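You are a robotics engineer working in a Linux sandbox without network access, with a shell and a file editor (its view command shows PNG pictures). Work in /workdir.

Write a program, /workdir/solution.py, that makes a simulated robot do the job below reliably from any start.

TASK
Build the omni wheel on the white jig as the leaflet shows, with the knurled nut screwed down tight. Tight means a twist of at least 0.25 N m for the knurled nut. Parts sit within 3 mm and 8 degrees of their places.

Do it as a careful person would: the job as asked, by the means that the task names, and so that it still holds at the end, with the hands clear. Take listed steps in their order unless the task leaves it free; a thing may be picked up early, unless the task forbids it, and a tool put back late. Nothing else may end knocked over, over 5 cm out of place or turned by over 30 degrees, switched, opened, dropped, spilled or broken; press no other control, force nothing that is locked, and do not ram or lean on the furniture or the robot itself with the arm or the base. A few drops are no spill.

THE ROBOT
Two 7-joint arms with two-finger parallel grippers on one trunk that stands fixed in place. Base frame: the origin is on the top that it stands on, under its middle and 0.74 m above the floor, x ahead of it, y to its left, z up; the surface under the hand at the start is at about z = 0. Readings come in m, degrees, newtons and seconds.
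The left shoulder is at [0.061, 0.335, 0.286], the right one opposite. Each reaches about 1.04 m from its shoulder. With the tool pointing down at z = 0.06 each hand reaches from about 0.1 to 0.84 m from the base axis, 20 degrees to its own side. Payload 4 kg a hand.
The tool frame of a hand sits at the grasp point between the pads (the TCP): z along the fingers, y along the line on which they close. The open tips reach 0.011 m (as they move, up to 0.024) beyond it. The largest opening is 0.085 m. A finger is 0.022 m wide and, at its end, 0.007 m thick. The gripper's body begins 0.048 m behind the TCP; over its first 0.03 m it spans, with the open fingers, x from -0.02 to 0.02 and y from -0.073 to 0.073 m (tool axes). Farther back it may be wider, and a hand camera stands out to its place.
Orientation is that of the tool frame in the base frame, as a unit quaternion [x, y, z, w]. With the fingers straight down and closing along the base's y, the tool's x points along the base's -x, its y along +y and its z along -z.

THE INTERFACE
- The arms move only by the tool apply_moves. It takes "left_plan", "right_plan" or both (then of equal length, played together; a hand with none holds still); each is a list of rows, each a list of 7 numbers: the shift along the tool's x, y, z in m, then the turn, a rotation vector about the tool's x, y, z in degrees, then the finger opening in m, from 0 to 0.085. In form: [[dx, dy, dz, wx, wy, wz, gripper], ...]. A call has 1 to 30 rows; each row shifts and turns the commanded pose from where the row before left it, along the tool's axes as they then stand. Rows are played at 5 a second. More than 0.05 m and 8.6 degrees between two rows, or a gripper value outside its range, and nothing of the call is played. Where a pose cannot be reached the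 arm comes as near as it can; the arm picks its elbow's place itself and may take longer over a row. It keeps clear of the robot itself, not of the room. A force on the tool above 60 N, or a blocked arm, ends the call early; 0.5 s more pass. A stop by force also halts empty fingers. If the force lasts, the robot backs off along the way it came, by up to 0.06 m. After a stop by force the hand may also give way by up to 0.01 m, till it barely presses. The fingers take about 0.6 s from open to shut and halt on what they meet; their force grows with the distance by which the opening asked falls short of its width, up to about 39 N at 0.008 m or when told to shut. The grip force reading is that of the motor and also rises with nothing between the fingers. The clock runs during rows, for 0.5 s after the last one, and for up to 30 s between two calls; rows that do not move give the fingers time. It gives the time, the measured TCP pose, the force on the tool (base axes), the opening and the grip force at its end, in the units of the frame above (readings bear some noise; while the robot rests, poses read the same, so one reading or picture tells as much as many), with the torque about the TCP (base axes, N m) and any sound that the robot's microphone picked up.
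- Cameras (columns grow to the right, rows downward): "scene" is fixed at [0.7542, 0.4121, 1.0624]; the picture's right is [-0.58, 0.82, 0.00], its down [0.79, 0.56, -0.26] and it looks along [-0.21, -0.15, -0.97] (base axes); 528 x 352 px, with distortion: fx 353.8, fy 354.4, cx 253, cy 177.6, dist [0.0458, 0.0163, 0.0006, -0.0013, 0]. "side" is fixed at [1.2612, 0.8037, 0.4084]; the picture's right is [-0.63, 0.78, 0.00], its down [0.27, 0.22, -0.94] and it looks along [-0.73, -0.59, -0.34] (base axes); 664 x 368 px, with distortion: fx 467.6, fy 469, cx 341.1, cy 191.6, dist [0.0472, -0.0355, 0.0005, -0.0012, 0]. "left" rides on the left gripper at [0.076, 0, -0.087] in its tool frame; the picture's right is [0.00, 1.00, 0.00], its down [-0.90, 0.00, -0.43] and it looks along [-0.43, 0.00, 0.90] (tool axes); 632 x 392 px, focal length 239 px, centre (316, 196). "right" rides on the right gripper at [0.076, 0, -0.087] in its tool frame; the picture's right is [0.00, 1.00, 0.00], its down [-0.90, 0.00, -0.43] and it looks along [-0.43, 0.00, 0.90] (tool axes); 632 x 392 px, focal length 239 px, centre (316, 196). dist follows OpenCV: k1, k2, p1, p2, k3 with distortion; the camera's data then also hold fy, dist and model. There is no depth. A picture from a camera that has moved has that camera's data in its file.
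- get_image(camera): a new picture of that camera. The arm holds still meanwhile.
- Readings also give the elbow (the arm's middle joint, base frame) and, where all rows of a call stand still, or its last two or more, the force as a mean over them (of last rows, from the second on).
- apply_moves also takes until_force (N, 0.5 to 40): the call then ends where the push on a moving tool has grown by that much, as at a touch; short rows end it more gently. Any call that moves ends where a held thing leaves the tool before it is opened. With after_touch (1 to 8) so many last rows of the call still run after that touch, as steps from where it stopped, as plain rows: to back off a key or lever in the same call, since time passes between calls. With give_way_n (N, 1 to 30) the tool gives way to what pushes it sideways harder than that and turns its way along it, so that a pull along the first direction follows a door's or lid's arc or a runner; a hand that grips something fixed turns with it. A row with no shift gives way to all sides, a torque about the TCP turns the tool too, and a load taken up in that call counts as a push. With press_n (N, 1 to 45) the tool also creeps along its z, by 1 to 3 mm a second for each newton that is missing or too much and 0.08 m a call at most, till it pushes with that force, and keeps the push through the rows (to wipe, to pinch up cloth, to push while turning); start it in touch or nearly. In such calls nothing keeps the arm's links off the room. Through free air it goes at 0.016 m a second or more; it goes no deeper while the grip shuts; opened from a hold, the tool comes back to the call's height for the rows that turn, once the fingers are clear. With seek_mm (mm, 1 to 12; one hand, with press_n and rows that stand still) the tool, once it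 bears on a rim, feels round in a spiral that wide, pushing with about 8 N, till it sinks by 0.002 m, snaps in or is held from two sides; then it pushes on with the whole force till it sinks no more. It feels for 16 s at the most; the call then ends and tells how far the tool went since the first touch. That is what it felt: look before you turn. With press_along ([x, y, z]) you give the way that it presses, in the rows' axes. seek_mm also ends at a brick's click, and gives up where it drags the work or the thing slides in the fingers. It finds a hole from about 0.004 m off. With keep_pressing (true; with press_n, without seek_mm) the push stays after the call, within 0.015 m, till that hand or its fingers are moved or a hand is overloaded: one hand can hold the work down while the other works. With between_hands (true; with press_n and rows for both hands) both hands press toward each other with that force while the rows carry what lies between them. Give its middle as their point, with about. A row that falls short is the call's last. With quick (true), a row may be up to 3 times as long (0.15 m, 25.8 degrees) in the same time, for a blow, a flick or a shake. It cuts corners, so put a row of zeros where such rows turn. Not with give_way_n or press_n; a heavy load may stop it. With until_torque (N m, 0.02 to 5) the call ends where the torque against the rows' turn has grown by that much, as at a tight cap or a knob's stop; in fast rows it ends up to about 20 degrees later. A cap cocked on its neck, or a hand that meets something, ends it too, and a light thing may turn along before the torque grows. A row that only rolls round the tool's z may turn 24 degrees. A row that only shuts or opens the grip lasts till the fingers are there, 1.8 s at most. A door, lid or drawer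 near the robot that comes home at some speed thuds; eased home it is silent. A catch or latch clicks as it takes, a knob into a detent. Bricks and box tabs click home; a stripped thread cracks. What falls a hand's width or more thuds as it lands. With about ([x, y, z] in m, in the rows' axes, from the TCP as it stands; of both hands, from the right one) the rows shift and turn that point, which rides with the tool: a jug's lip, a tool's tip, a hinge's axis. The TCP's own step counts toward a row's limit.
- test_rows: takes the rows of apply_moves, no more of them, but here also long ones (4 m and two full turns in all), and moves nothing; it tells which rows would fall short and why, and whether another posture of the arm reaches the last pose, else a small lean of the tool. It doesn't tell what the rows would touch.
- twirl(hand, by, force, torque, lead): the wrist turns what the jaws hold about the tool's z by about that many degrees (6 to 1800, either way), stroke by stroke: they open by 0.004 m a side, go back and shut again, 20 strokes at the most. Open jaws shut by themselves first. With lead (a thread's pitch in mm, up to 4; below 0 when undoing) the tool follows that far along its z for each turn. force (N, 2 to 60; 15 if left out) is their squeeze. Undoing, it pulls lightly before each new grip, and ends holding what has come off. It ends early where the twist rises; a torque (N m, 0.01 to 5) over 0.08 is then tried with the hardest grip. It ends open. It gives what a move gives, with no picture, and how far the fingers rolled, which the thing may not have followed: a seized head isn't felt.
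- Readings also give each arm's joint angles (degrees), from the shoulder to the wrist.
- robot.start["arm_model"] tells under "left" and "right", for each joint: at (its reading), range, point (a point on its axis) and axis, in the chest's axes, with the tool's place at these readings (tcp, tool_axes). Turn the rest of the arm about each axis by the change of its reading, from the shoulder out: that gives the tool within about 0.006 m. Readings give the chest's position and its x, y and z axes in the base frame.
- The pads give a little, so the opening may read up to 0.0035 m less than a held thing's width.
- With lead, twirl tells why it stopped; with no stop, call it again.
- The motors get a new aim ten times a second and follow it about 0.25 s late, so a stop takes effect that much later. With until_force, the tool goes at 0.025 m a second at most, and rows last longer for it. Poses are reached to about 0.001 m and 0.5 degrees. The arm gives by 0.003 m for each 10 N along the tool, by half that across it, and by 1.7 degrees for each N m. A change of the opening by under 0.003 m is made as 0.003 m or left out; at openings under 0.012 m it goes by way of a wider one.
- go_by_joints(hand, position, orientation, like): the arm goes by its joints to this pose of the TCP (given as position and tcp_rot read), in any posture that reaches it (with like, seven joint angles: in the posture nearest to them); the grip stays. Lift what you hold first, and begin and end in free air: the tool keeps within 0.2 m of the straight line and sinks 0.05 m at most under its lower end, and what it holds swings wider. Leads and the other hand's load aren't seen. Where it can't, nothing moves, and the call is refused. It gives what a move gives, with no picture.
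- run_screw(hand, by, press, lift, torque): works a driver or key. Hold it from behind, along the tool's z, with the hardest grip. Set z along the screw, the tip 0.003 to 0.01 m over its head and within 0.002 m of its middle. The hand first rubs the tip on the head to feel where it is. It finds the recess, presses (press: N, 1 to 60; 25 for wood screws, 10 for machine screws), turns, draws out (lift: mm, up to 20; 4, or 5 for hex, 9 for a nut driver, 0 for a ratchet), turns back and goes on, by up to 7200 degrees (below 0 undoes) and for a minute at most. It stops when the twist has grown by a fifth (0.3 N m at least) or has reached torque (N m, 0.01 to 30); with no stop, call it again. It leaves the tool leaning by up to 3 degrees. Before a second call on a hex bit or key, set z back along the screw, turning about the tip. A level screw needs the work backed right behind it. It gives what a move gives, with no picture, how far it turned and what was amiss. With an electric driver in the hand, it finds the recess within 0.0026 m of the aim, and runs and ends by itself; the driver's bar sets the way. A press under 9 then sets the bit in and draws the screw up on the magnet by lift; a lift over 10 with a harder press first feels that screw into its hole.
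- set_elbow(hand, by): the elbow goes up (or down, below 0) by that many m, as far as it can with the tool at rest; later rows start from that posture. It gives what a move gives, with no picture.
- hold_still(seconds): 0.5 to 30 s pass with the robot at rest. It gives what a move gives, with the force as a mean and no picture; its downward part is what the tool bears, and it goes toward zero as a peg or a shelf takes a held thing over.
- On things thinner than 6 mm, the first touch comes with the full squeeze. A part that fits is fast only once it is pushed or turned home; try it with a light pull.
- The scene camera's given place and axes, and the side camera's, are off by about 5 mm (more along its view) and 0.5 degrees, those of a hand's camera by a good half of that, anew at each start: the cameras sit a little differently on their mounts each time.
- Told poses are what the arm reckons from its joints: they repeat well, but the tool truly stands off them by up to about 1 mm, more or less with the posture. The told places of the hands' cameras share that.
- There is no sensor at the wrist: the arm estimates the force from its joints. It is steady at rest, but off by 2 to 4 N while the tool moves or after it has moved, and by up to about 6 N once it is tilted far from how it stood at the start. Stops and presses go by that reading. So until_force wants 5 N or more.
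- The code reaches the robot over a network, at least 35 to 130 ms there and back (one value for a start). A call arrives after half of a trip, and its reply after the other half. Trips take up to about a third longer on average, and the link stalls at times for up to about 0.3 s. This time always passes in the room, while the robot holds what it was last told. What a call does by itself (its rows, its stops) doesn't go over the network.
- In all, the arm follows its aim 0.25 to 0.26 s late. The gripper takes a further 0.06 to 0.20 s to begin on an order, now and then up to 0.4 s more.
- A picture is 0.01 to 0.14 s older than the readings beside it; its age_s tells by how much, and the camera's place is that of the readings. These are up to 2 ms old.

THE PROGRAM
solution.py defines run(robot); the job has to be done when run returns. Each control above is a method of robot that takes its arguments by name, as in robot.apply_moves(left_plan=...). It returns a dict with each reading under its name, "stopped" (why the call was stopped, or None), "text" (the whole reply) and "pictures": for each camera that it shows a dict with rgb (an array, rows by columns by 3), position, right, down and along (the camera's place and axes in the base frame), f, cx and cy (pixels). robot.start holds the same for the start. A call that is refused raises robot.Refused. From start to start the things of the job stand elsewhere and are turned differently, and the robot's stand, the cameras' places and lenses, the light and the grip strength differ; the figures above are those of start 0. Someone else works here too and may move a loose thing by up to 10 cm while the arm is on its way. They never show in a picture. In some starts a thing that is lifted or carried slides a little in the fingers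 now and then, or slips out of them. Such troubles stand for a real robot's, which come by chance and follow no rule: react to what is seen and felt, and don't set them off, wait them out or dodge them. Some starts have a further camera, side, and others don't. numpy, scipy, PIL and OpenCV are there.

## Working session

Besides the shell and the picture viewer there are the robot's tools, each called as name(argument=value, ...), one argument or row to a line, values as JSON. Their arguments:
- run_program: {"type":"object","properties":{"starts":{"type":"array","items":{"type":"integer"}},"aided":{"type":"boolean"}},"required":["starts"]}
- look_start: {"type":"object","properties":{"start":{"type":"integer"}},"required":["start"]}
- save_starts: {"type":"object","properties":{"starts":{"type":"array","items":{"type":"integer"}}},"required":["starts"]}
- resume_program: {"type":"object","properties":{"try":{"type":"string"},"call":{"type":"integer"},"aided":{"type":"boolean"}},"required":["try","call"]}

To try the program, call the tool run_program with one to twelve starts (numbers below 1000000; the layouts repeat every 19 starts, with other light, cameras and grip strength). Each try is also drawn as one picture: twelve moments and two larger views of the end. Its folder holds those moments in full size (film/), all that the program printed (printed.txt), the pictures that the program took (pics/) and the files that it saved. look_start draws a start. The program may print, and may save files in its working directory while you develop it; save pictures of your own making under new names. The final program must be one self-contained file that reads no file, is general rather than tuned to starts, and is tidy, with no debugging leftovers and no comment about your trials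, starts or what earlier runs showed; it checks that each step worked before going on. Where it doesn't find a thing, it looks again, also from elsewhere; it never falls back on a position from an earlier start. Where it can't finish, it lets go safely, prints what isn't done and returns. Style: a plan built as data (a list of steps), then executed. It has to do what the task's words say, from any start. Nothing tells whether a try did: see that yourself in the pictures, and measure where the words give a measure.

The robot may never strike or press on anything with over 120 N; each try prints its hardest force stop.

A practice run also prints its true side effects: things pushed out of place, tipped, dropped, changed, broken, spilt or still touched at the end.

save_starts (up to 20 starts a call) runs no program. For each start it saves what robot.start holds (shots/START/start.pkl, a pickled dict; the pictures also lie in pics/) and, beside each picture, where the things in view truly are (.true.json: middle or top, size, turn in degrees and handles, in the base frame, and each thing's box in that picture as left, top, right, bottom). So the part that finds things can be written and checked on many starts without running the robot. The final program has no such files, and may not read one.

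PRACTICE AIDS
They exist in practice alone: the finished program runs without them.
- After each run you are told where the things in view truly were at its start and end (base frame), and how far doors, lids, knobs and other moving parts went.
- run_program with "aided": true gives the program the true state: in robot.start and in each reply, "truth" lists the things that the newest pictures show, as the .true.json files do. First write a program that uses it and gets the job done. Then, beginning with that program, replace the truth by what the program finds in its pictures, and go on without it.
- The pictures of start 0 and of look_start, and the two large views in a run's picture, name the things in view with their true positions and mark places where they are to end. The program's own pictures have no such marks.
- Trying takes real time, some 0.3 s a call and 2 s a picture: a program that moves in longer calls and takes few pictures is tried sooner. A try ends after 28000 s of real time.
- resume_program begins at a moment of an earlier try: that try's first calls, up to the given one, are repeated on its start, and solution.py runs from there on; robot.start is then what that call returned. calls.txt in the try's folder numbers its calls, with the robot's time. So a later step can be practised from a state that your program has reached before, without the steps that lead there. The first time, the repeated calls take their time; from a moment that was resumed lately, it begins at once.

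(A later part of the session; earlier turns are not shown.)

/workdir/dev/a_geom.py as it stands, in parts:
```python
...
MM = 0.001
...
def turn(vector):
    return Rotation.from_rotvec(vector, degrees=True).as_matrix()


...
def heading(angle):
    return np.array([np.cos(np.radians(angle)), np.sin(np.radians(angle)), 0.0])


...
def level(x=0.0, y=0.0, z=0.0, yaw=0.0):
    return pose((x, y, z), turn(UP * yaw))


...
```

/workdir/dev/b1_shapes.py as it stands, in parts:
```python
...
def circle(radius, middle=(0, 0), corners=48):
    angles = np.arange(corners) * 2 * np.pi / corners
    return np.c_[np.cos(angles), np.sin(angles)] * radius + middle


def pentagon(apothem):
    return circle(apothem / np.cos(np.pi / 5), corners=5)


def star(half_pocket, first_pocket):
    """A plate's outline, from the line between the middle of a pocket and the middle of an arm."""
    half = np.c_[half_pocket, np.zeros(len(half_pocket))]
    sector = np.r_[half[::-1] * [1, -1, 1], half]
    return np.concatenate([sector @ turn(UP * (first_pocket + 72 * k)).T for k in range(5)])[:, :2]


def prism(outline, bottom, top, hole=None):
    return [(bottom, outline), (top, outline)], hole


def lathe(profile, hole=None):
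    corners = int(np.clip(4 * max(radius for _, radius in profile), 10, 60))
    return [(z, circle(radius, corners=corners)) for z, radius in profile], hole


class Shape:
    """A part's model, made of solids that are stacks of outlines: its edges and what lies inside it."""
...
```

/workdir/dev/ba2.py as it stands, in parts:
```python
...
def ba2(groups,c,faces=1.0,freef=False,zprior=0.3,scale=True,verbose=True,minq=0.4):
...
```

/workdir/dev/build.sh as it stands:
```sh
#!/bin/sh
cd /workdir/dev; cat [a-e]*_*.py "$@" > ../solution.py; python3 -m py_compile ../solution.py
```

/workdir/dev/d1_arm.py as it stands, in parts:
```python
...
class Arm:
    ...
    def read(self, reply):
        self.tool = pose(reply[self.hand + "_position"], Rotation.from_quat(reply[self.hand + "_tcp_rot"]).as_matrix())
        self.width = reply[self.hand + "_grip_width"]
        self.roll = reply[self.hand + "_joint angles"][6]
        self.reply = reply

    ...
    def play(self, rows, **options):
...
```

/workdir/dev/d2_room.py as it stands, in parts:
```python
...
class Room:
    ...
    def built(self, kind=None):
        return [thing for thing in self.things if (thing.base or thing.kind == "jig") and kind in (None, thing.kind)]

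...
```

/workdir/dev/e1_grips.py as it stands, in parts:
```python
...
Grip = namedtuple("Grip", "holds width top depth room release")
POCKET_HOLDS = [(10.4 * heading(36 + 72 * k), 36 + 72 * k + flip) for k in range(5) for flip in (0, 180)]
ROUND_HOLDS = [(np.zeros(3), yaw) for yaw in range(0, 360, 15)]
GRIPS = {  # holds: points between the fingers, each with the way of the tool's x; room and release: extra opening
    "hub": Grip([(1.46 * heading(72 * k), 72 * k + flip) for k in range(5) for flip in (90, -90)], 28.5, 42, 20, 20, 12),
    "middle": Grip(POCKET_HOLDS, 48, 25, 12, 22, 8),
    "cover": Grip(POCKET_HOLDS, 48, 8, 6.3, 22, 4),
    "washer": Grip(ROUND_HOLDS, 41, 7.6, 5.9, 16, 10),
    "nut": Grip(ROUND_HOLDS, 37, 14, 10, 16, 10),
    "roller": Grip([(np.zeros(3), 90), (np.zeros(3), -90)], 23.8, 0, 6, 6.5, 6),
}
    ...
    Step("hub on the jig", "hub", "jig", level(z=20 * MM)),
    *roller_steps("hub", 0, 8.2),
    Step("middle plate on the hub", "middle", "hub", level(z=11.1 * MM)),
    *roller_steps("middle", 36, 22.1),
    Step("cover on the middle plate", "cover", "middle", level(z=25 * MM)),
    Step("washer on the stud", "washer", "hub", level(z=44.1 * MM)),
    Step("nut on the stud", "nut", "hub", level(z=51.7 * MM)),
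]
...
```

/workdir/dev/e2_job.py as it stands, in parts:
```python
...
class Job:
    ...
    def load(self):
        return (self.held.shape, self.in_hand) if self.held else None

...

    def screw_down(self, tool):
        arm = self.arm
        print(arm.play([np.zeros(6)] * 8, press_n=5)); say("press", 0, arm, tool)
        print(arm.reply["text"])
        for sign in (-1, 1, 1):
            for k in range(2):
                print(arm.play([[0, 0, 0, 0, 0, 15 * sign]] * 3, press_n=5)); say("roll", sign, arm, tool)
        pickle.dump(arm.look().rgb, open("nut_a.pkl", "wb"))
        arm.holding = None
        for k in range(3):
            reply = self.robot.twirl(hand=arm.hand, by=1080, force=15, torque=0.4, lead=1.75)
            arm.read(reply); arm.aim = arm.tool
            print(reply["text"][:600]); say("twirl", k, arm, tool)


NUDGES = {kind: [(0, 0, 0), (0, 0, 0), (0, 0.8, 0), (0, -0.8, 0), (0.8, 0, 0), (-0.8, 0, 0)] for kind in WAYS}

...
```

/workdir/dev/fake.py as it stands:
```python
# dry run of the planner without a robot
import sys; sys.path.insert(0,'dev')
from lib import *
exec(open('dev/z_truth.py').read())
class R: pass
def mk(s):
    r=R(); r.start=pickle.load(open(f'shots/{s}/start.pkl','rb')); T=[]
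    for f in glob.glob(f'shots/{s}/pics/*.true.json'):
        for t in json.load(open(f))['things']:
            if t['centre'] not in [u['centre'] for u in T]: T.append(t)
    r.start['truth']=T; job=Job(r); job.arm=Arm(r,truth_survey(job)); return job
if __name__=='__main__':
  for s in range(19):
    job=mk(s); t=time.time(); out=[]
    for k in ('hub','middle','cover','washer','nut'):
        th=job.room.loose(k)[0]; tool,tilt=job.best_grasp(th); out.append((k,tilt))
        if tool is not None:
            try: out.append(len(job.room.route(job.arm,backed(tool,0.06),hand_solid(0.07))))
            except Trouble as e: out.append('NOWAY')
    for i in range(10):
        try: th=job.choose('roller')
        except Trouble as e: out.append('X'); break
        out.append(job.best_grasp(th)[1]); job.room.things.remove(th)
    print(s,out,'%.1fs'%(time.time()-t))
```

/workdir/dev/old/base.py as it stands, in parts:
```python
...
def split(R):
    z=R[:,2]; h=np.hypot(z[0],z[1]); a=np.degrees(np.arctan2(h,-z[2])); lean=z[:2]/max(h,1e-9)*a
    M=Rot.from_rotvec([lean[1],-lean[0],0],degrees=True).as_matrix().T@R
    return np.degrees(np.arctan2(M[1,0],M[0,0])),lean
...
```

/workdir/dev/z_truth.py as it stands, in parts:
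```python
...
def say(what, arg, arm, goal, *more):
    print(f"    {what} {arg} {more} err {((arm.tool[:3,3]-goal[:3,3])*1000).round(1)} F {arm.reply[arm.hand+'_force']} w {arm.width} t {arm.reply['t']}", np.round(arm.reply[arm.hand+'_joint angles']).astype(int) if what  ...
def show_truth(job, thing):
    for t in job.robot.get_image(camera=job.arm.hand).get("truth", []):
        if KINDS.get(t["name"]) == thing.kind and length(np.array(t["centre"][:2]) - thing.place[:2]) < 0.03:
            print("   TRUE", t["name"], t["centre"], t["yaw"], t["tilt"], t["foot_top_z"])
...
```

```bash
cd /workdir; cp dev/b2_parts.py dev/old/b2_parts_v1.py; cat > dev/b2_parts.py <<'EOF'
POCKET = [(22.9, 8.85), (37.0, 17.9), (56.9, 17.9), (56.0, 24.45), (53.9, 28.7)]
SEATED_POCKET = POCKET[:2] + [(47.5, 17.9), (47.5, 24.45), (53.6, 24.45), (53.6, 17.9)] + POCKET[2:]
BARREL = [(z, 12 - 2.4 * (z / 16.3) ** 2) for z in np.linspace(-16.3, 16.3, 13)]
SCREWS = [prism(circle(3.3, 36 * heading(72 * k)[:2], 12), 5.2, 6.2) for k in range(5)]

SHAPES = {
    "jig": Shape([lathe([(0, 45.9), (5.2, 45.9)]), lathe([(5.2, 22.1), (20, 22.1)]), prism(pentagon(7.4), 20, 29.5)]
                 + SCREWS),
    "hub": Shape([prism(star(SEATED_POCKET, 0), 0, 11.2), prism(pentagon(12.7), 11.2, 42.5),
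                  lathe([(42.5, 5.9), (61.6, 5.9), (62.6, 5.2)])]),
    "middle": Shape([prism(star(POCKET, 0), 0, 9.6, pentagon(13.5)),
                     prism(star(SEATED_POCKET, 36), 9.6, 25, pentagon(13.5))]),
    "cover": Shape([prism(star(POCKET, 36), 0, 8, pentagon(13.5))]),
    "washer": Shape([lathe([(0, 20.9), (7.8, 20.9)], circle(6.6, corners=24))]),
    "nut": Shape([lathe([(4.5, 18.6), (14, 18.6)], circle(6.4, corners=24))]),
    "roller": Shape([lathe(BARREL), lathe([(-23.2, 2.5), (23.2, 2.5)])], axes=turn([90, 0, 0])),
}


EOF
cat > dev/t13.py <<'EOF'
import sys; sys.path.insert(0,'dev')
from ba2 import *
c=np.array([-0.00053,0.0003,0.0031,0.21,-0.19,-0.04])
V=[load(f'runs/009_start6/c{n:02d}_2.pkl',c) for n in range(15)]
L=lambda n:[load(f,c) for f in sorted(glob.glob(f'runs/004_start6/{n}*.pkl'))]
G=[(V,'jig',level(0.5057,0.2018,0,180),[]),(V+L('hub'),'hub',level(0.4897,0.3181,0,-150.7),[]),(V+L('mid'),'middle',level(0.4716,0.0875,0,165.9),[]),
 (V+L('cov'),'cover',level(0.720,0.247,0,-148),[]),(L('wash')+L('nut'),'washer',level(0.872,0.147,0,0),[]),(L('wash')+L('nut'),'nut',level(0.954,0.076,0,0),[])]
G+=[(V+L('tray'),'roller',level(x,y,0.018,0),[]) for x in (0.365,0.312) for y in (0.175,0.259)]
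x=ba2(G,c,faces=0.5,scale=False,zprior=0.05); np.save('dev/c6c.npy',x[:6]*[MM,MM,MM,1,1,1])
EOF
time python3 dev/t13.py
```

```text
jig 15 views
hub 21 views
middle 22 views
cover 14 views
washer 2 views
nut 4 views
roller 14 views
roller 13 views
roller 10 views
roller 10 views
rms 0.316 mount,f,k1 [-0.54  0.31  3.06  0.21 -0.2  -0.02 -0.   -0.  ]
[[505.71, 201.81, 0.01, 180.04, 0.0], [489.79, 318.14, -0.15, -150.74, -0.0], [471.52, 87.53, -0.05, 165.88, 0.0], [722.11, 248.29, -0.09, -148.26, 0.0], [873.62, 147.21, 0.01, -3.37, 0.0], [954.15, 75.71, 0.01, -10.11, 0.0], [365.13, 174.71, 18.11, -0.22, 0.0], [365.08, 258.84, 18.08, 0.17, 0.0], [312.12, 174.58, 18.04, 0.45, 0.0], [312.04, 258.79, 18.03, -0.17, -0.0]]
[0.22, 0.22, 0.25, 0.23, 0.22, 0.23, 0.31, 0.29, 0.29, 0.33, 0.31, 0.25, 0.21, 0.23, 0.28, 0.27, 0.28, 0.25, 0.38, 0.26, 0.25, 0.39, 0.23, 0.22, 0.33, 0.24, 0.26, 0.26, 0.34, 0.32, 0.38, 0.34, 0.53, 0.4, 0.24, 0.41, 0.21, 0.27, 0.22, 0.22, 0.24, 0.24, 0.24, 0.2, 0.24, 0.36, 0.23, 0.27, 0.24, 0.23, 0.34, 0.38, 0.36, 0.37, 0.32, 0.25, 0.3, 0.27, 0.35, 0.27, 0.42, 0.28, 0.35, 0.21, 0.23, 0.27, 0.34, 0.38, 0.32, 0.37, 0.21, 0.48, 0.73, 0.72, 0.44, 0.26, 0.39, 0.39, 0.23, 0.35, 0.3, 0.38, 0.32, 0.35, 0.51, 0.99, 0.25, 0.42, 0.35, 0.29, 0.32, 0.24, 0.36, 0.4, 0.25, 0.46, 0.27, 0.28, 0.37, 0.31, 0.31, 0.25, 0.35, 0.27, 0.46, 0.45, 0.39, 0.38, 0.94, 1.03, 0.52, 0.24, 0.32, 0.29, 0.38, 0.5, 0.45, 0.28, 0.53, 0.36, 0.7, 0.27, 0.25, 0.32, 0.63]
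cover f 0 -13.5: -0.08 (912); cover f 0 60.5: +0.01 (666); cover f 10 61.0: +0.03 (380); cover f 18 -17.9: -0.04 (2167); cover f 21 4.9: -0.00 (1392); cover f 28 58.8: -0.10 (810); cover f 36 22.9: -0.11 (719); cover z 0.0 -1: +0.07 (1609); cover z 8.0 1: -0.11 (4245); hub f 0 22.9: -0.00 (1016); hub f 0 47.5: -0.00 (1112); hub f 15 4.9: +0.03 (2092); hub f 18 -17.9: -0.05 (3433); hub f 18 -24.4: -0.01 (895); hub f 18 -24.5: -0.03 (268); hub f 26 61.0: +0.01 (648); hub f 36 -53.6: +0.01 (1572); hub f 36 12.7: +0.01 (2031); hub f 36 60.5: +0.01 (991); hub f 8 58.8: -0.05 (1310); hub r 5: -0.09 (207); hub r 6: -0.02 (724); hub z 0.0 -1: -0.01 (1500); hub z 11.2 -1: +0.14 (242); hub z 11.2 1: -0.28 (6989); hub z 42.5 -1: -0.59 (70); hub z 42.5 1: -0.17 (627); hub z 62.6 1: +0.05 (207); jig f 36 7.4: +0.06 (1018); jig r 22: -0.05 (978); jig r 46: -0.00 (3327); jig screw: +0.05 (1528); jig z 0.0 -1: -0.01 (545); jig z 20.0 -1: +0.15 (215); jig z 20.0 1: -0.01 (455); jig z 29.5 1: -0.01 (453); jig z 5.2 -1: -0.80 (659); jig z 5.2 1: -0.01 (2628); jig z 6.2 1: +0.06 (856); middle f 0 -13.5: -0.03 (1449); middle f 0 -53.6: +0.05 (1363); middle f 0 22.9: +0.22 (128); middle f 0 60.5: +0.08 (1041); middle f 10 61.0: +0.08 (729); middle f 15 4.9: +0.10 (1337); middle f 18 -17.9: +0.01 (5746); middle f 18 -24.4: +0.05 (465); middle f 18 -24.5: +0.02 (603); middle f 21 4.9: +0.04 (2270); middle f 26 61.0: +0.10 (710); middle f 28 58.8: +0.01 (1927); middle f 36 22.9: +0.02 (1192); middle f 36 47.5: +0.03 (1132); middle f 36 60.5: +0.10 (1191); middle f 8 58.8: +0.04 (810); middle z 0.0 -1: -0.02 (1121); middle z 25.0 1: -0.03 (7996); middle z 9.6 -1: +0.09 (1917); middle z 9.6 1: -0.12 (4199); nut r 19: +0.31 (341); nut r 6: -0.06 (132); nut z 14.0 1: +0.31 (301); nut z 4.5 -1: -0.26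 (44); roller end 16.3: +0.10 (1733); roller end 23.2: -0.00 (364); roller r 10: +0.08 (2353); roller r 11: +0.09 (944); roller r 12: +0.01 (1240); roller r 2: -0.04 (706); roller r 3: -0.20 (244); washer r 21: -0.01 (191); washer r 7: +0.07 (94); washer z 0.0 -1: -2.38 (48); washer z 7.8 1: +1.38 (167)
real	0m21.162s
user	0m27.713s
sys	0m1.326s
```

```bash
cd /workdir; grep -n "STEP nut" -A 75 runs/008_start6/printed.txt | cut -c1-200 | grep -v "right_\|left_elbow\|chest" | head -70; tail -22 runs/008_start6/calls.txt
```

```text
276:STEP nut on the stud
277-  v62 measure nut [955.   75.9   0. ] yaw -49.0 d [0.7 0.7 0.  0.  0.  0. ] q 0.51 n 143
278-    down 0.008 () err [-0.1  0.2 -0.3] F [-1.1, 0.4, -0.2] w 0.054 t 448.2 
279-    down 0.0 () err [-0.3  0.2  0.1] F [-0.5, -0.2, -0.8] w 0.054 t 449.9 
280-    gripped nut (45,) err [-0.4 -0.   0.2] F [-0.9, -0.3, -0.1] w 0.038 t 451.1 [ 12  79 -10  34  10  23   1]
281-  v63 held nut [955.   75.   38.9] yaw -48.7 d [-0.5  0.5  0.7 -0.2 -1.  -0.3] q 0.48 n 97
282-    lower 3 () err [0.3 0.1 0.1] F [-0.2, -0.5, -1.6] w 0.038 t 457.9 
283-    lower 0 () err [ 0.5 -0.2  0.2] F [-0.5, -0.2, -1.5] w 0.038 t 458.9 
284-    let go nut () err [ 0.3 -0.   0.1] F [-0.4, 0.1, -1.3] w 0.0484 t 460.3 [ 13  53   2 105   9 -25  -6]
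285-  v64 measure nut [722.5 170.5  -0.1] yaw -46.3 d [-1.3 -0.5 -0.1  0.   0.   0. ] q 0.45 n 141
286-    down 0.008 () err [ 0.3 -0.6  1.2] F [-0.1, -0.9, -0.1] w 0.0532 t 468.1 
287-    down 0.0 () err [-0.1 -0.1  0.7] F [-0.3, -1.8, 0.4] w 0.0532 t 469.0 
288-    gripped nut (0,) err [-0.  -0.2  0.9] F [-0.7, -1.7, 0.1] w 0.038 t 470.4 [11 68 -6 44  6 69  0]
289-  v65 held nut [472.6 211.   99.7] yaw -45.9 d [ 0.6  0.4 -0.3 -0.   0.4 -0. ] q 0.50 n 101
290-  v65 measure hub [506.8 202.5  22.4] yaw 177.7 d [-0.4 -0.8 -0.   0.  -0.  -1.2] q 0.48 n 126
291-None
292-    press 0 () err [-0.6 -0.3  8.1] F [-2.1, -2.1, 5.1] w 0.038 t 480.3 
293-t: 480.3
294-left_position: [0.5055, 0.2027, 0.1096]
295-left_tcp_rot: [0.989, -0.149, -0.005, 0.004]
296-left_force: [-2.1, -2.1, 5.1]
297-left_mean force: [-1.46, -1.55, 2.48]
298-left_wrist_torque: [-0.06, 0.28, 0.13]
299-left_grip_width: 0.038
300-left_grip_force: 24.8
301-left_joint angles: [9.9, 34.7, -8.3, 98.7, 5.7, 47.5, -3.5]
312-left joints allow a turn about the tool's z of: [230.0, -230.0]
315-None
316-    roll -1 () err [ 0.4 -0.5  6.5] F [1.8, -2.5, 3.4] w 0.0376 t 482.1 
317-None
318-    roll -1 () err [0.2 0.5 3.9] F [-0.7, -0.2, 3.4] w 0.0376 t 483.8 
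319-None
320-    roll 1 () err [ 1.  -0.4  3.8] F [-0.5, -0.8, 4.9] w 0.0376 t 485.6 
321-None
322-    roll 1 () err [ 1.  -1.4  3.5] F [1.7, -1.5, 3.0] w 0.0376 t 487.3 
323-None
324-    roll 1 () err [ 0.3 -1.9  3.2] F [-0.2, -4.3, 3.9] w 0.0376 t 489.2 
325-None
326-    roll 1 () err [-0.4 -0.7  2.9] F [-1.0, -0.8, 2.4] w 0.0368 t 491.0 
327-t: 554.5
328-left_position: [0.5056, 0.2016, 0.1008]
329-left_tcp_rot: [0.403, 0.915, -0.001, -0.004]
330-left_force: [-0.5, 1.4, 0.6]
331-left_mean force: [-0.46, 1.26, 0.58]
332-left_wrist_torque: [-0.38, -0.15, 0.08]
333-left_grip_width: 0.0552
334-left_grip_force: 0.0
335-left_joint angles: [-18.1, 50.6, -59.1, 97.9, 48.7, 61.6, 170.1]
345-    twirl 0 () err [-0.5 -1.4 -0.7] F [-0.5, 1.4, 0.6] w 0.0552 t 554.5 
346-t: 614.1
347-left_position: [0.5056, 0.2017, 0.097]
348-left_tcp_rot: [0.401, 0.916, 0.002, 0.003]
349-left_force: [-1.1, -0.2, -0.9]
350-left_mean force: [-1.16, 0.07, -0.93]
351-left_wrist_torque: [-0.19, -0.05, 0.05]
398 471.6 s apply_moves
399 472.7 s apply_moves
400 476.0 s apply_moves
401 476.1 s get_image
402 477.2 s apply_moves
403 478.1 s apply_moves
404 480.3 s apply_moves
405 482.1 s apply_moves
406 483.8 s apply_moves
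407 485.6 s apply_moves
408 487.3 s apply_moves
409 489.2 s apply_moves
410 491.0 s apply_moves
411 491.0 s get_image
412 554.5 s twirl
413 614.1 s twirl
414 662.2 s twirl
415 663.4 s apply_moves
416 664.7 s apply_moves
417 666.2 s apply_moves
418 666.2 s get_image
419 666.3 s get_image
```

```bash
cd /workdir/dev; cat > b2_parts.py <<'EOF'
POCKET = [(22.9, 8.85), (37.0, 17.9), (56.9, 17.9), (56.0, 24.45), (53.9, 28.7)]
SEATED_POCKET = POCKET[:2] + [(47.5, 17.9), (47.5, 24.45), (53.6, 24.45), (53.6, 17.9)] + POCKET[2:]
BARREL = [(z, 12.05 - 2.35 * (z / 16.4) ** 2) for z in np.linspace(-16.4, 16.4, 13)]
SCREWS = [prism(circle(3.3, 36 * heading(72 * k)[:2], 12), 5.2, 6.2) for k in range(5)]

SHAPES = {
    "jig": Shape([lathe([(0, 45.9), (5.2, 45.9)]), lathe([(5.2, 22.1), (20, 22.1)]), prism(pentagon(7.4), 20, 29.5)]
                 + SCREWS),
    "hub": Shape([prism(star(SEATED_POCKET, 0), 0, 11), prism(pentagon(12.7), 11, 42.4),
                  lathe([(42.4, 5.9), (61.6, 5.9), (62.6, 5.1)])]),
    "middle": Shape([prism(star(POCKET, 0), 0, 9.5, pentagon(13.5)),
                     prism(star(SEATED_POCKET, 36), 9.5, 25, pentagon(13.5))]),
    "cover": Shape([prism(star(POCKET, 36), 0, 8, pentagon(13.5))]),
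    "washer": Shape([lathe([(0, 20.9), (8, 20.9)], circle(6.6, corners=24))]),
    "nut": Shape([lathe([(4.5, 18.8), (14.2, 18.8)], circle(6.4, corners=24))]),
    "roller": Shape([lathe(BARREL), lathe([(-23.2, 2.5), (23.2, 2.5)])], axes=turn([90, 0, 0])),
}


EOF
python3 - <<'EOF'
import re
p='/workdir/dev/e1_grips.py'; s=open(p).read()
s=s.replace("10.4 * heading","10.6 * heading").replace("1.46 * heading","1.5 * heading").replace("28.5, 42, 20, 20, 12","28.5, 42.4, 20, 20, 12")
s=s.replace('Grip(ROUND_HOLDS, 41, 7.6, 5.9','Grip(ROUND_HOLDS, 41.8, 8, 6.3').replace('Grip(ROUND_HOLDS, 37, 14, 10','Grip(ROUND_HOLDS, 37.6, 14.2, 9.5').replace("23.8, 0, 6, 6.5, 6","24, 0, 6, 6.5, 6")
s=s.replace("49.65","50.55").replace('"hub", 0, 8.2','"hub", 0, 8').replace('"middle", 36, 22.1','"middle", 36, 22').replace("z=11.1 * MM","z=11 * MM").replace("z=44.1 * MM","z=44 * MM").replace("z=51.7 * MM","z=52 * MM")
open(p,'w').write(s)
p='/workdir/dev/e2_job.py'; s=open(p).read()
i=s.index("    def screw_down"); j=s.index("NUDGES = ")
s=s[:i]+'''    def screw_down(self, tool):
        arm = self.arm
        print(arm.play([np.zeros(6)] * 8, press_n=5)); say("press", 0, arm, tool); show_truth(self, self.room.built("hub")[0], "nut")
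        arm.holding = None
        for k in range(9):
            reply = self.robot.twirl(hand=arm.hand, by=360, force=15, torque=0.4, lead=1.75)
            arm.read(reply); arm.aim = arm.tool
            print([l for l in reply["text"].split("\\n") if not l.startswith(("right_", "left_", "chest"))], {k: v for k, v in reply.items() if not k.startswith(("right_", "left_", "chest", "text", "truth"))}); say("twirl", k, arm, tool)
            show_truth(self, self.room.built("hub")[0], "nut")


'''+s[j:]
open(p,'w').write(s)
p='/workdir/dev/z_truth.py'; s=open(p).read()
s=s.replace("def show_truth(job, thing):","def show_truth(job, thing, kind=None):").replace('== thing.kind and','== (kind or thing.kind) and')
open(p,'w').write(s)
EOF
./build.sh z_truth.py; cd ..; python3 dev/fake.py
```

```text
10 rollers
0 [('hub', 0), 1, ('middle', 0), 1, ('cover', 30), 1, ('washer', 18), 1, ('nut', 0), 1, 0, 0, 0, 0, 0, 6, 9, 18, 18, 27] 0.8s
10 rollers
1 [('hub', 0), 1, ('middle', 0), 1, ('cover', 18), 1, ('washer', 9), 1, ('nut', 33), 1, 0, 0, 0, 0, 0, 6, 9, 18, 18, 27] 0.7s
10 rollers
2 [('hub', 0), 1, ('middle', 0), 1, ('cover', 39), 1, ('washer', 12), 1, ('nut', 33), 1, 0, 0, 0, 0, 0, 6, 9, 18, 18, 27] 0.8s
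10 rollers
3 [('hub', 0), 1, ('middle', 0), 1, ('cover', 9), 1, ('washer', 0), 1, ('nut', 15), 1, 0, 0, 0, 0, 0, 0, 9, 6, 18, 15] 0.8s
10 rollers
4 [('hub', 0), 1, ('middle', 0), 1, ('cover', 33), 1, ('washer', 0), 1, ('nut', 0), 1, 0, 0, 0, 0, 0, 6, 9, 18, 18, 27] 0.8s
10 rollers
5 [('hub', 0), 1, ('middle', 18), 1, ('cover', 3), 1, ('washer', 0), 1, ('nut', 48), 1, 0, 0, 0, 0, 0, 6, 9, 18, 18, 27] 0.8s
10 rollers
6 [('hub', 0), 1, ('middle', 0), 1, ('cover', 0), 1, ('washer', 24), 1, ('nut', 42), 1, 0, 0, 0, 0, 0, 6, 9, 18, 18, 27] 0.8s
10 rollers
7 [('hub', 0), 1, ('middle', 0), 1, ('cover', 18), 'NOWAY', ('washer', 18), 1, ('nut', 0), 1, 0, 0, 0, 0, 0, 0, 9, 6, 18, 15] 4.8s
10 rollers
8 [('hub', 0), 1, ('middle', 0), 1, ('cover', 30), 1, ('washer', 18), 1, ('nut', 3), 1, 0, 0, 0, 0, 0, 6, 9, 18, 18, 27] 0.7s
10 rollers
9 [('hub', 0), 1, ('middle', 0), 1, ('cover', 27), 1, ('washer', 0), 1, ('nut', 42), 1, 0, 0, 0, 0, 0, 6, 9, 18, 18, 27] 0.8s
10 rollers
10 [('hub', 0), 1, ('middle', 0), 1, ('cover', 36), 1, ('washer', 21), 1, ('nut', 21), 1, 0, 0, 0, 0, 0, 6, 9, 18, 18, 27] 0.7s
10 rollers
11 [('hub', 0), 1, ('middle', 0), 1, ('cover', 15), 1, ('washer', 45), 1, ('nut', 39), 1, 0, 0, 0, 0, 0, 6, 9, 18, 18, 27] 0.7s
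10 rollers
12 [('hub', 0), 1, ('middle', 0), 1, ('cover', 21), 1, ('washer', 45), 1, ('nut', 3), 1, 0, 0, 0, 0, 0, 0, 0, 9, 9, 18] 0.8s
10 rollers
13 [('hub', 0), 1, ('middle', 0), 1, ('cover', 39), 1, ('washer', 0), 1, ('nut', 39), 'NOWAY', 0, 0, 0, 0, 0, 6, 9, 18, 18, 27] 7.7s
10 rollers
14 [('hub', 0), 1, ('middle', 6), 1, ('cover', 3), 1, ('washer', 36), 1, ('nut', 48), 1, 0, 0, 0, 0, 0, 6, 9, 18, 18, 27] 0.8s
10 rollers
15 [('hub', 0), 1, ('middle', 6), 1, ('cover', 0), 1, ('washer', 27), 1, ('nut', 0), 1, 0, 0, 0, 0, 0, 6, 9, 18, 18, 27] 0.8s
10 rollers
16 [('hub', 0), 1, ('middle', 0), 1, ('cover', 18), 1, ('washer', 0), 1, ('nut', 24), 1, 0, 0, 0, 0, 0, 6, 9, 18, 18, 27] 0.8s
10 rollers
17 [('hub', 0), 1, ('middle', 0), 1, ('cover', 24), 1, ('washer', 9), 1, ('nut', 0), 1, 0, 0, 0, 0, 0, 6, 9, 18, 18, 27] 0.8s
10 rollers
18 [('hub', 0), 1, ('middle', 0), 1, ('cover', 12), 1, ('washer', 51), 1, ('nut', 39), 1, 0, 0, 0, 0, 0, 6, 9, 18, 18, 27] 0.8s
```

run_program(
  starts=[3,2],
  aided=true,
)

```text
start 3: the program ran to its end; ended at 652 s after 398 calls; force stops 0; side effects: none; picture: runs/010_start3/film.png
truly, at the start (base frame, m): hub plate middle [0.237, -0.143, 0.031], turned 112.0 degrees; middle plate middle [0.488, -0.077, 0.013], turned -155.0 degrees; cover plate middle [0.252, -0.309, 0.004], turned -82.0 degrees; thrust washer middle [0.461, -0.293, 0.004], turned 56.0 degrees; wheel roller middle [0.636, -0.259, 0.018], turned 0.0 degrees; wheel roller middle [0.688, -0.259, 0.018], turned 0.0 degrees; wheel roller middle [0.74, -0.259, 0.018], turned 0.0 degrees; wheel roller middle [0.792, -0.259, 0.018], turned 0.0 degrees; wheel roller middle [0.844, -0.259, 0.018], turned 0.0 degrees; wheel roller middle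 [0.636, -0.175, 0.018], turned 0.0 degrees; wheel roller middle [0.688, -0.175, 0.018], turned 0.0 degrees; wheel roller middle [0.74, -0.175, 0.018], turned 0.0 degrees; wheel roller middle [0.792, -0.175, 0.018], turned 0.0 degrees; wheel roller middle [0.844, -0.175, 0.018], turned 0.0 degrees; knurled nut middle [0.077, -0.169, 0.007], turned -2.0 degrees; leaflet middle [0.514, 0.158, 0.133], turned -1.0 degrees
truly, at the end (base frame, m): hub plate middle [0.496, -0.203, 0.051], turned 144.0 degrees; middle plate middle [0.495, -0.202, 0.044], turned -144.0 degrees; cover plate middle [0.495, -0.204, 0.06], turned -72.0 degrees; thrust washer middle [0.494, -0.203, 0.068], turned 53.0 degrees; wheel roller middle [0.454, -0.232, 0.028], turned -144.0 degrees; wheel roller middle [0.546, -0.202, 0.028], turned 0.0 degrees; wheel roller middle [0.479, -0.25, 0.053], turned 72.0 degrees; wheel roller middle [0.536, -0.173, 0.053], turned 36.0 degrees; wheel roller middle [0.445, -0.202, 0.053], turned 0.0 degrees; wheel roller middle [0.454, -0.172, 0.028], turned -36.0 degrees; wheel roller middle [0.511, -0.251, 0.028], turned 108.0 degrees; wheel roller middle [0.511, -0.154, 0.028], turned -108.0 degrees; wheel roller middle [0.535, -0.232, 0.053], turned 144.0 degrees; wheel roller middle [0.48, -0.154, 0.053], turned -72.0 degrees; knurled nut middle [0.495, -0.202, 0.079], turned 104.0 degrees; leaflet middle [0.514, 0.158, 0.133], turned -1.0 degrees
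 err [-1.6 -2.6  3.6] F [-0.2, -1.0, -0.4] w 0.0552 t 517.5 
   TRUE knurled nut [0.495, -0.202, 0.084] -21.0 0 [0.077, 0.091]
['t: 549.9', 'fingers rolled: 360.0', 'strokes: 3'] {'stopped': None, 't': 549.9, 'fingers rolled': 360.0, 'strokes': 3, 'pictures': {}}
    twirl 3 () err [-1.5 -2.1  2.8] F [0.4, -0.7, -0.9] w 0.0552 t 549.9 
   TRUE knurled nut [0.495, -0.202, 0.082] -21.0 0 [0.075, 0.089]
['t: 582.4', 'fingers rolled: 360.0', 'strokes: 3'] {'stopped': None, 't': 582.4, 'fingers rolled': 360.0, 'strokes': 3, 'pictures': {}}
    twirl 4 () err [-1.7 -3.2  1.2] F [0.5, -0.4, -1.1] w 0.0552 t 582.4 
   TRUE knurled nut [0.495, -0.202, 0.08] -20.0 0 [0.073, 0.087]
['t: 610.5', 'fingers rolled: 214.0', 'strokes: 3', 'stopped: the twist at the wrist rose to the torque asked for'] {'stopped': 'the twist at the wrist rose to the torque asked for', 't': 610.5, 'fingers rolled': 214.0, 'strokes': 3, 'pictures': {}}
    twirl 5 () err [-1.7 -2.1  0.7] F [0.7, -0.7, -0.1] w 0.0552 t 610.5 
   TRUE knurled nut [0.495, -0.202, 0.079] 102.0 0 [0.072, 0.086]
['t: 622.8', 'fingers rolled: 8.0', 'strokes: 2', 'stopped: the twist at the wrist rose to the torque asked for'] {'stopped': 'the twist at the wrist rose to the torque asked for', 't': 622.8, 'fingers rolled': 8.0, 'strokes': 2, 'pictures': {}}
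    twirl 6 () err [-1.5 -2.2  0.7] F [0.2, -1.0, -0.3] w 0.0552 t 622.8 
   TRUE knurled nut [0.495, -0.202, 0.079] 105.0 0 [0.072, 0.086]
['t: 635.5', 'fingers rolled: 11.0', 'strokes: 2', 'stopped: the twist at the wrist rose to the torque asked for'] {'stopped': 'the twist at the wrist rose to the torque asked for', 't': 635.5, 'fingers rolled': 11.0, 'strokes': 2, 'pictures': {}}
    twirl 7 () err [-1.9 -2.1  0.8] F [0.5, -0.9, -0.4] w 0.0573 t 635.5 
   TRUE knurled nut [0.495, -0.202, 0.079] 102.0 0 [0.072, 0.086]
['t: 647.6', 'fingers rolled: 7.0', 'strokes: 2', 'stopped: the twist at the wrist rose to the torque asked for'] {'stopped': 'the twist at the wrist rose to the torque asked for', 't': 647.6, 'fingers rolled': 7.0, 'strokes': 2, 'pictures': {}}
    twirl 8 () err [-1.8 -2.3  0.6] F [-0.1, -1.3, 0.0] w 0.0552 t 647.6 
   TRUE knurled nut [0.495, -0.202, 0.079] 104.0 0 [0.072, 0.086]
    let go nut () err [0. 0. 0.] F [0.1, -1.2, 0.0] w 0.0651 t 648.8 [  45   40   45  102  -35   53 -147]
  v61 measure nut [ 497.1 -201.2   70.9] yaw 122.3 d [-0.1  0.3 -0.1 -0.1 -0.1  0. ] q 0.64 n 129
   TRUE knurled nut [0.495, -0.202, 0.079] 104.0 0 [0.072, 0.086]

start 2: the program crashed; ended at 314 s after 262 calls; force stops 0; side effects: none; picture: runs/010_start2/film.png
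truly, at the start (base frame, m): hub plate middle [0.646, 0.263, 0.031], turned -103.0 degrees; middle plate middle [0.521, 0.053, 0.013], turned -45.0 degrees; cover plate middle [0.964, 0.194, 0.004], turned -64.0 degrees; thrust washer middle [0.757, 0.035, 0.004], turned -76.0 degrees; wheel roller middle [0.365, 0.259, 0.018], turned 180.0 degrees; wheel roller middle [0.312, 0.259, 0.018], turned 180.0 degrees; wheel roller middle [0.261, 0.259, 0.018], turned 180.0 degrees; wheel roller middle [0.208, 0.259, 0.018], turned 180.0 degrees; wheel roller middle [0.156, 0.259, 0.018], turned 180.0 degrees; wheel roller middle [0.365, 0.175, 0.018], turned 180.0 degrees; wheel roller middle [0.312, 0.175, 0.018], turned 180.0 degrees; wheel roller middle [0.261, 0.175, 0.018], turned 180.0 degrees; wheel roller middle [0.208, 0.175, 0.018], turned 180.0 degrees; wheel roller middle [0.156, 0.175, 0.018], turned 180.0 degrees; knurled nut middle [0.904, 0.069, 0.007], turned 93.0 degrees; leaflet middle [0.478, -0.182, 0.133], turned -172.0 degrees
truly, at the end (base frame, m): hub plate middle [0.506, 0.203, 0.051], turned -108.0 degrees; middle plate middle [0.505, 0.201, 0.044], turned -36.0 degrees; cover plate middle [0.972, 0.188, 0.004], turned -67.0 degrees; thrust washer middle [0.757, 0.035, 0.004], turned -76.0 degrees; wheel roller middle [0.546, 0.171, 0.028], turned 144.0 degrees; wheel roller middle [0.49, 0.25, 0.028], turned -72.0 degrees; wheel roller middle [0.556, 0.202, 0.053], turned 180.0 degrees; wheel roller middle [0.465, 0.231, 0.053], turned -36.0 degrees; wheel roller middle [0.521, 0.153, 0.053], turned -73.0 degrees; wheel roller middle [0.49, 0.154, 0.028], turned -108.0 degrees; wheel roller middle [0.546, 0.231, 0.028], turned -143.0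 degrees; wheel roller middle [0.454, 0.201, 0.028], turned 180.0 degrees; wheel roller middle [0.521, 0.249, 0.053], turned -108.0 degrees; wheel roller middle [0.465, 0.172, 0.053], turned -144.0 degrees; knurled nut middle [0.904, 0.069, 0.007], turned 93.0 degrees; leaflet middle [0.478, -0.182, 0.133], turned -172.0 degrees
 -9]
  v41 measure middle [505.2 200.4  30.5] yaw -36.3 d [ 0.1 -0.2 -0.1 -0.   0.   0.4] q 0.71 n 960
  v41 measure roller [465.  169.   53.6] yaw -145.9 d [ 0.4  2.1  1.  -5.5  0.  -1.7] q 0.51 n 113
   seat miss [0.45 2.09 1.01]
   TRUE wheel roller [0.465, 0.172, 0.053] -144.0 90 [0.036, 0.069]
STEP roller 5 in the middle
  v42 measure roller [155.3 258.7  17.9] yaw -0.1 d [-0.7 -0.3 -0.1  0.   0.  -0.1] q 0.58 n 141
    down 0.008 () err [-0.2 -0.4 -0.7] F [-1.4, -0.1, 3.1] w 0.0291 t 282.4 
    down 0.0 () err [-0.2  0.5 -0.9] F [-0.2, -0.1, 2.4] w 0.0291 t 283.4 
    gripped roller (27,) err [ 0.3  0.  -0.5] F [-0.3, 0.7, 2.0] w 0.0232 t 284.6 [  0  39 -22 142  10  28  60]
  v43 held roller [520.3 152.6  97.9] yaw 108.0 d [-1.   0.  -0.1  0.   0.3 -0.1] q 0.60 n 87
  v43 measure middle [505.1 200.7  30.7] yaw -36.3 d [-0.2  0.2  0.2  0.1 -0.  -0. ] q 0.72 n 745
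    lower 9 () err [-0.1  0.  -0.3] F [-0.5, -1.2, 2.1] w 0.0232 t 295.5 
    lower 3 () err [-0.  -0.1 -0.2] F [-0.9, -0.3, 3.0] w 0.0232 t 296.8 
    lower 0 () err [-0.2  0.1 -0.2] F [-1.9, -2.0, 2.5] w 0.0232 t 297.7 
    let go roller () err [-0.  -0.   0.1] F [-2.8, -1.5, 3.0] w 0.0291 t 298.9 [ 37  49  14  80   2  64 -44]
  v44 measure middle [505.2 200.5  30.5] yaw -36.2 d [ 0.2 -0.1 -0.2  0.  -0.   0.1] q 0.72 n 841
  v44 measure roller [521.3 152.   53. ] yaw -72.8 d [ 0.7  0.5  0.3  1.3  0.  -0.6] q 0.61 n 113
   seat miss [0.68 0.48 0.27]
   TRUE wheel roller [0.521, 0.153, 0.053] -73.0 90 [0.036, 0.069]
STEP cover on the middle plate
  v45 measure cover [963.  194.8  -0.3] yaw -64.1 d [-1.1 -0.5 -0.3  0.   0.  -0.1] q 0.67 n 692
    down 0.008 () err [-0.5 -0.1 -0.1] F [-0.6, -0.6, 0.6] w 0.0697 t 307.9 
    down 0.0 () err [0.4 0.6 0.2] F [-1.1, -0.4, 0.3] w 0.0697 t 309.6 
    gripped cover (39,) err [2.7 0.1 8.3] F [-0.9, 1.3, 6.0] w 0.0 t 311.2 [ 16  79  13  29   5  36 -29]
Traceback (most recent call last):
  File "solution.py", line 981, in run
    job.do(step)
    ~~~~~~^^^^^^
  File "solution.py", line 885, in do
    while self.take(thing) > 0 and step.kind != "roller":
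          ~~~~~~~~~^^^^^^^
  File "solution.py", line 787, in take
    raise Trouble(f"the fingers didn't close on the {thing.kind}")
<run_path>.Trouble: the fingers didn't close on the cover
```

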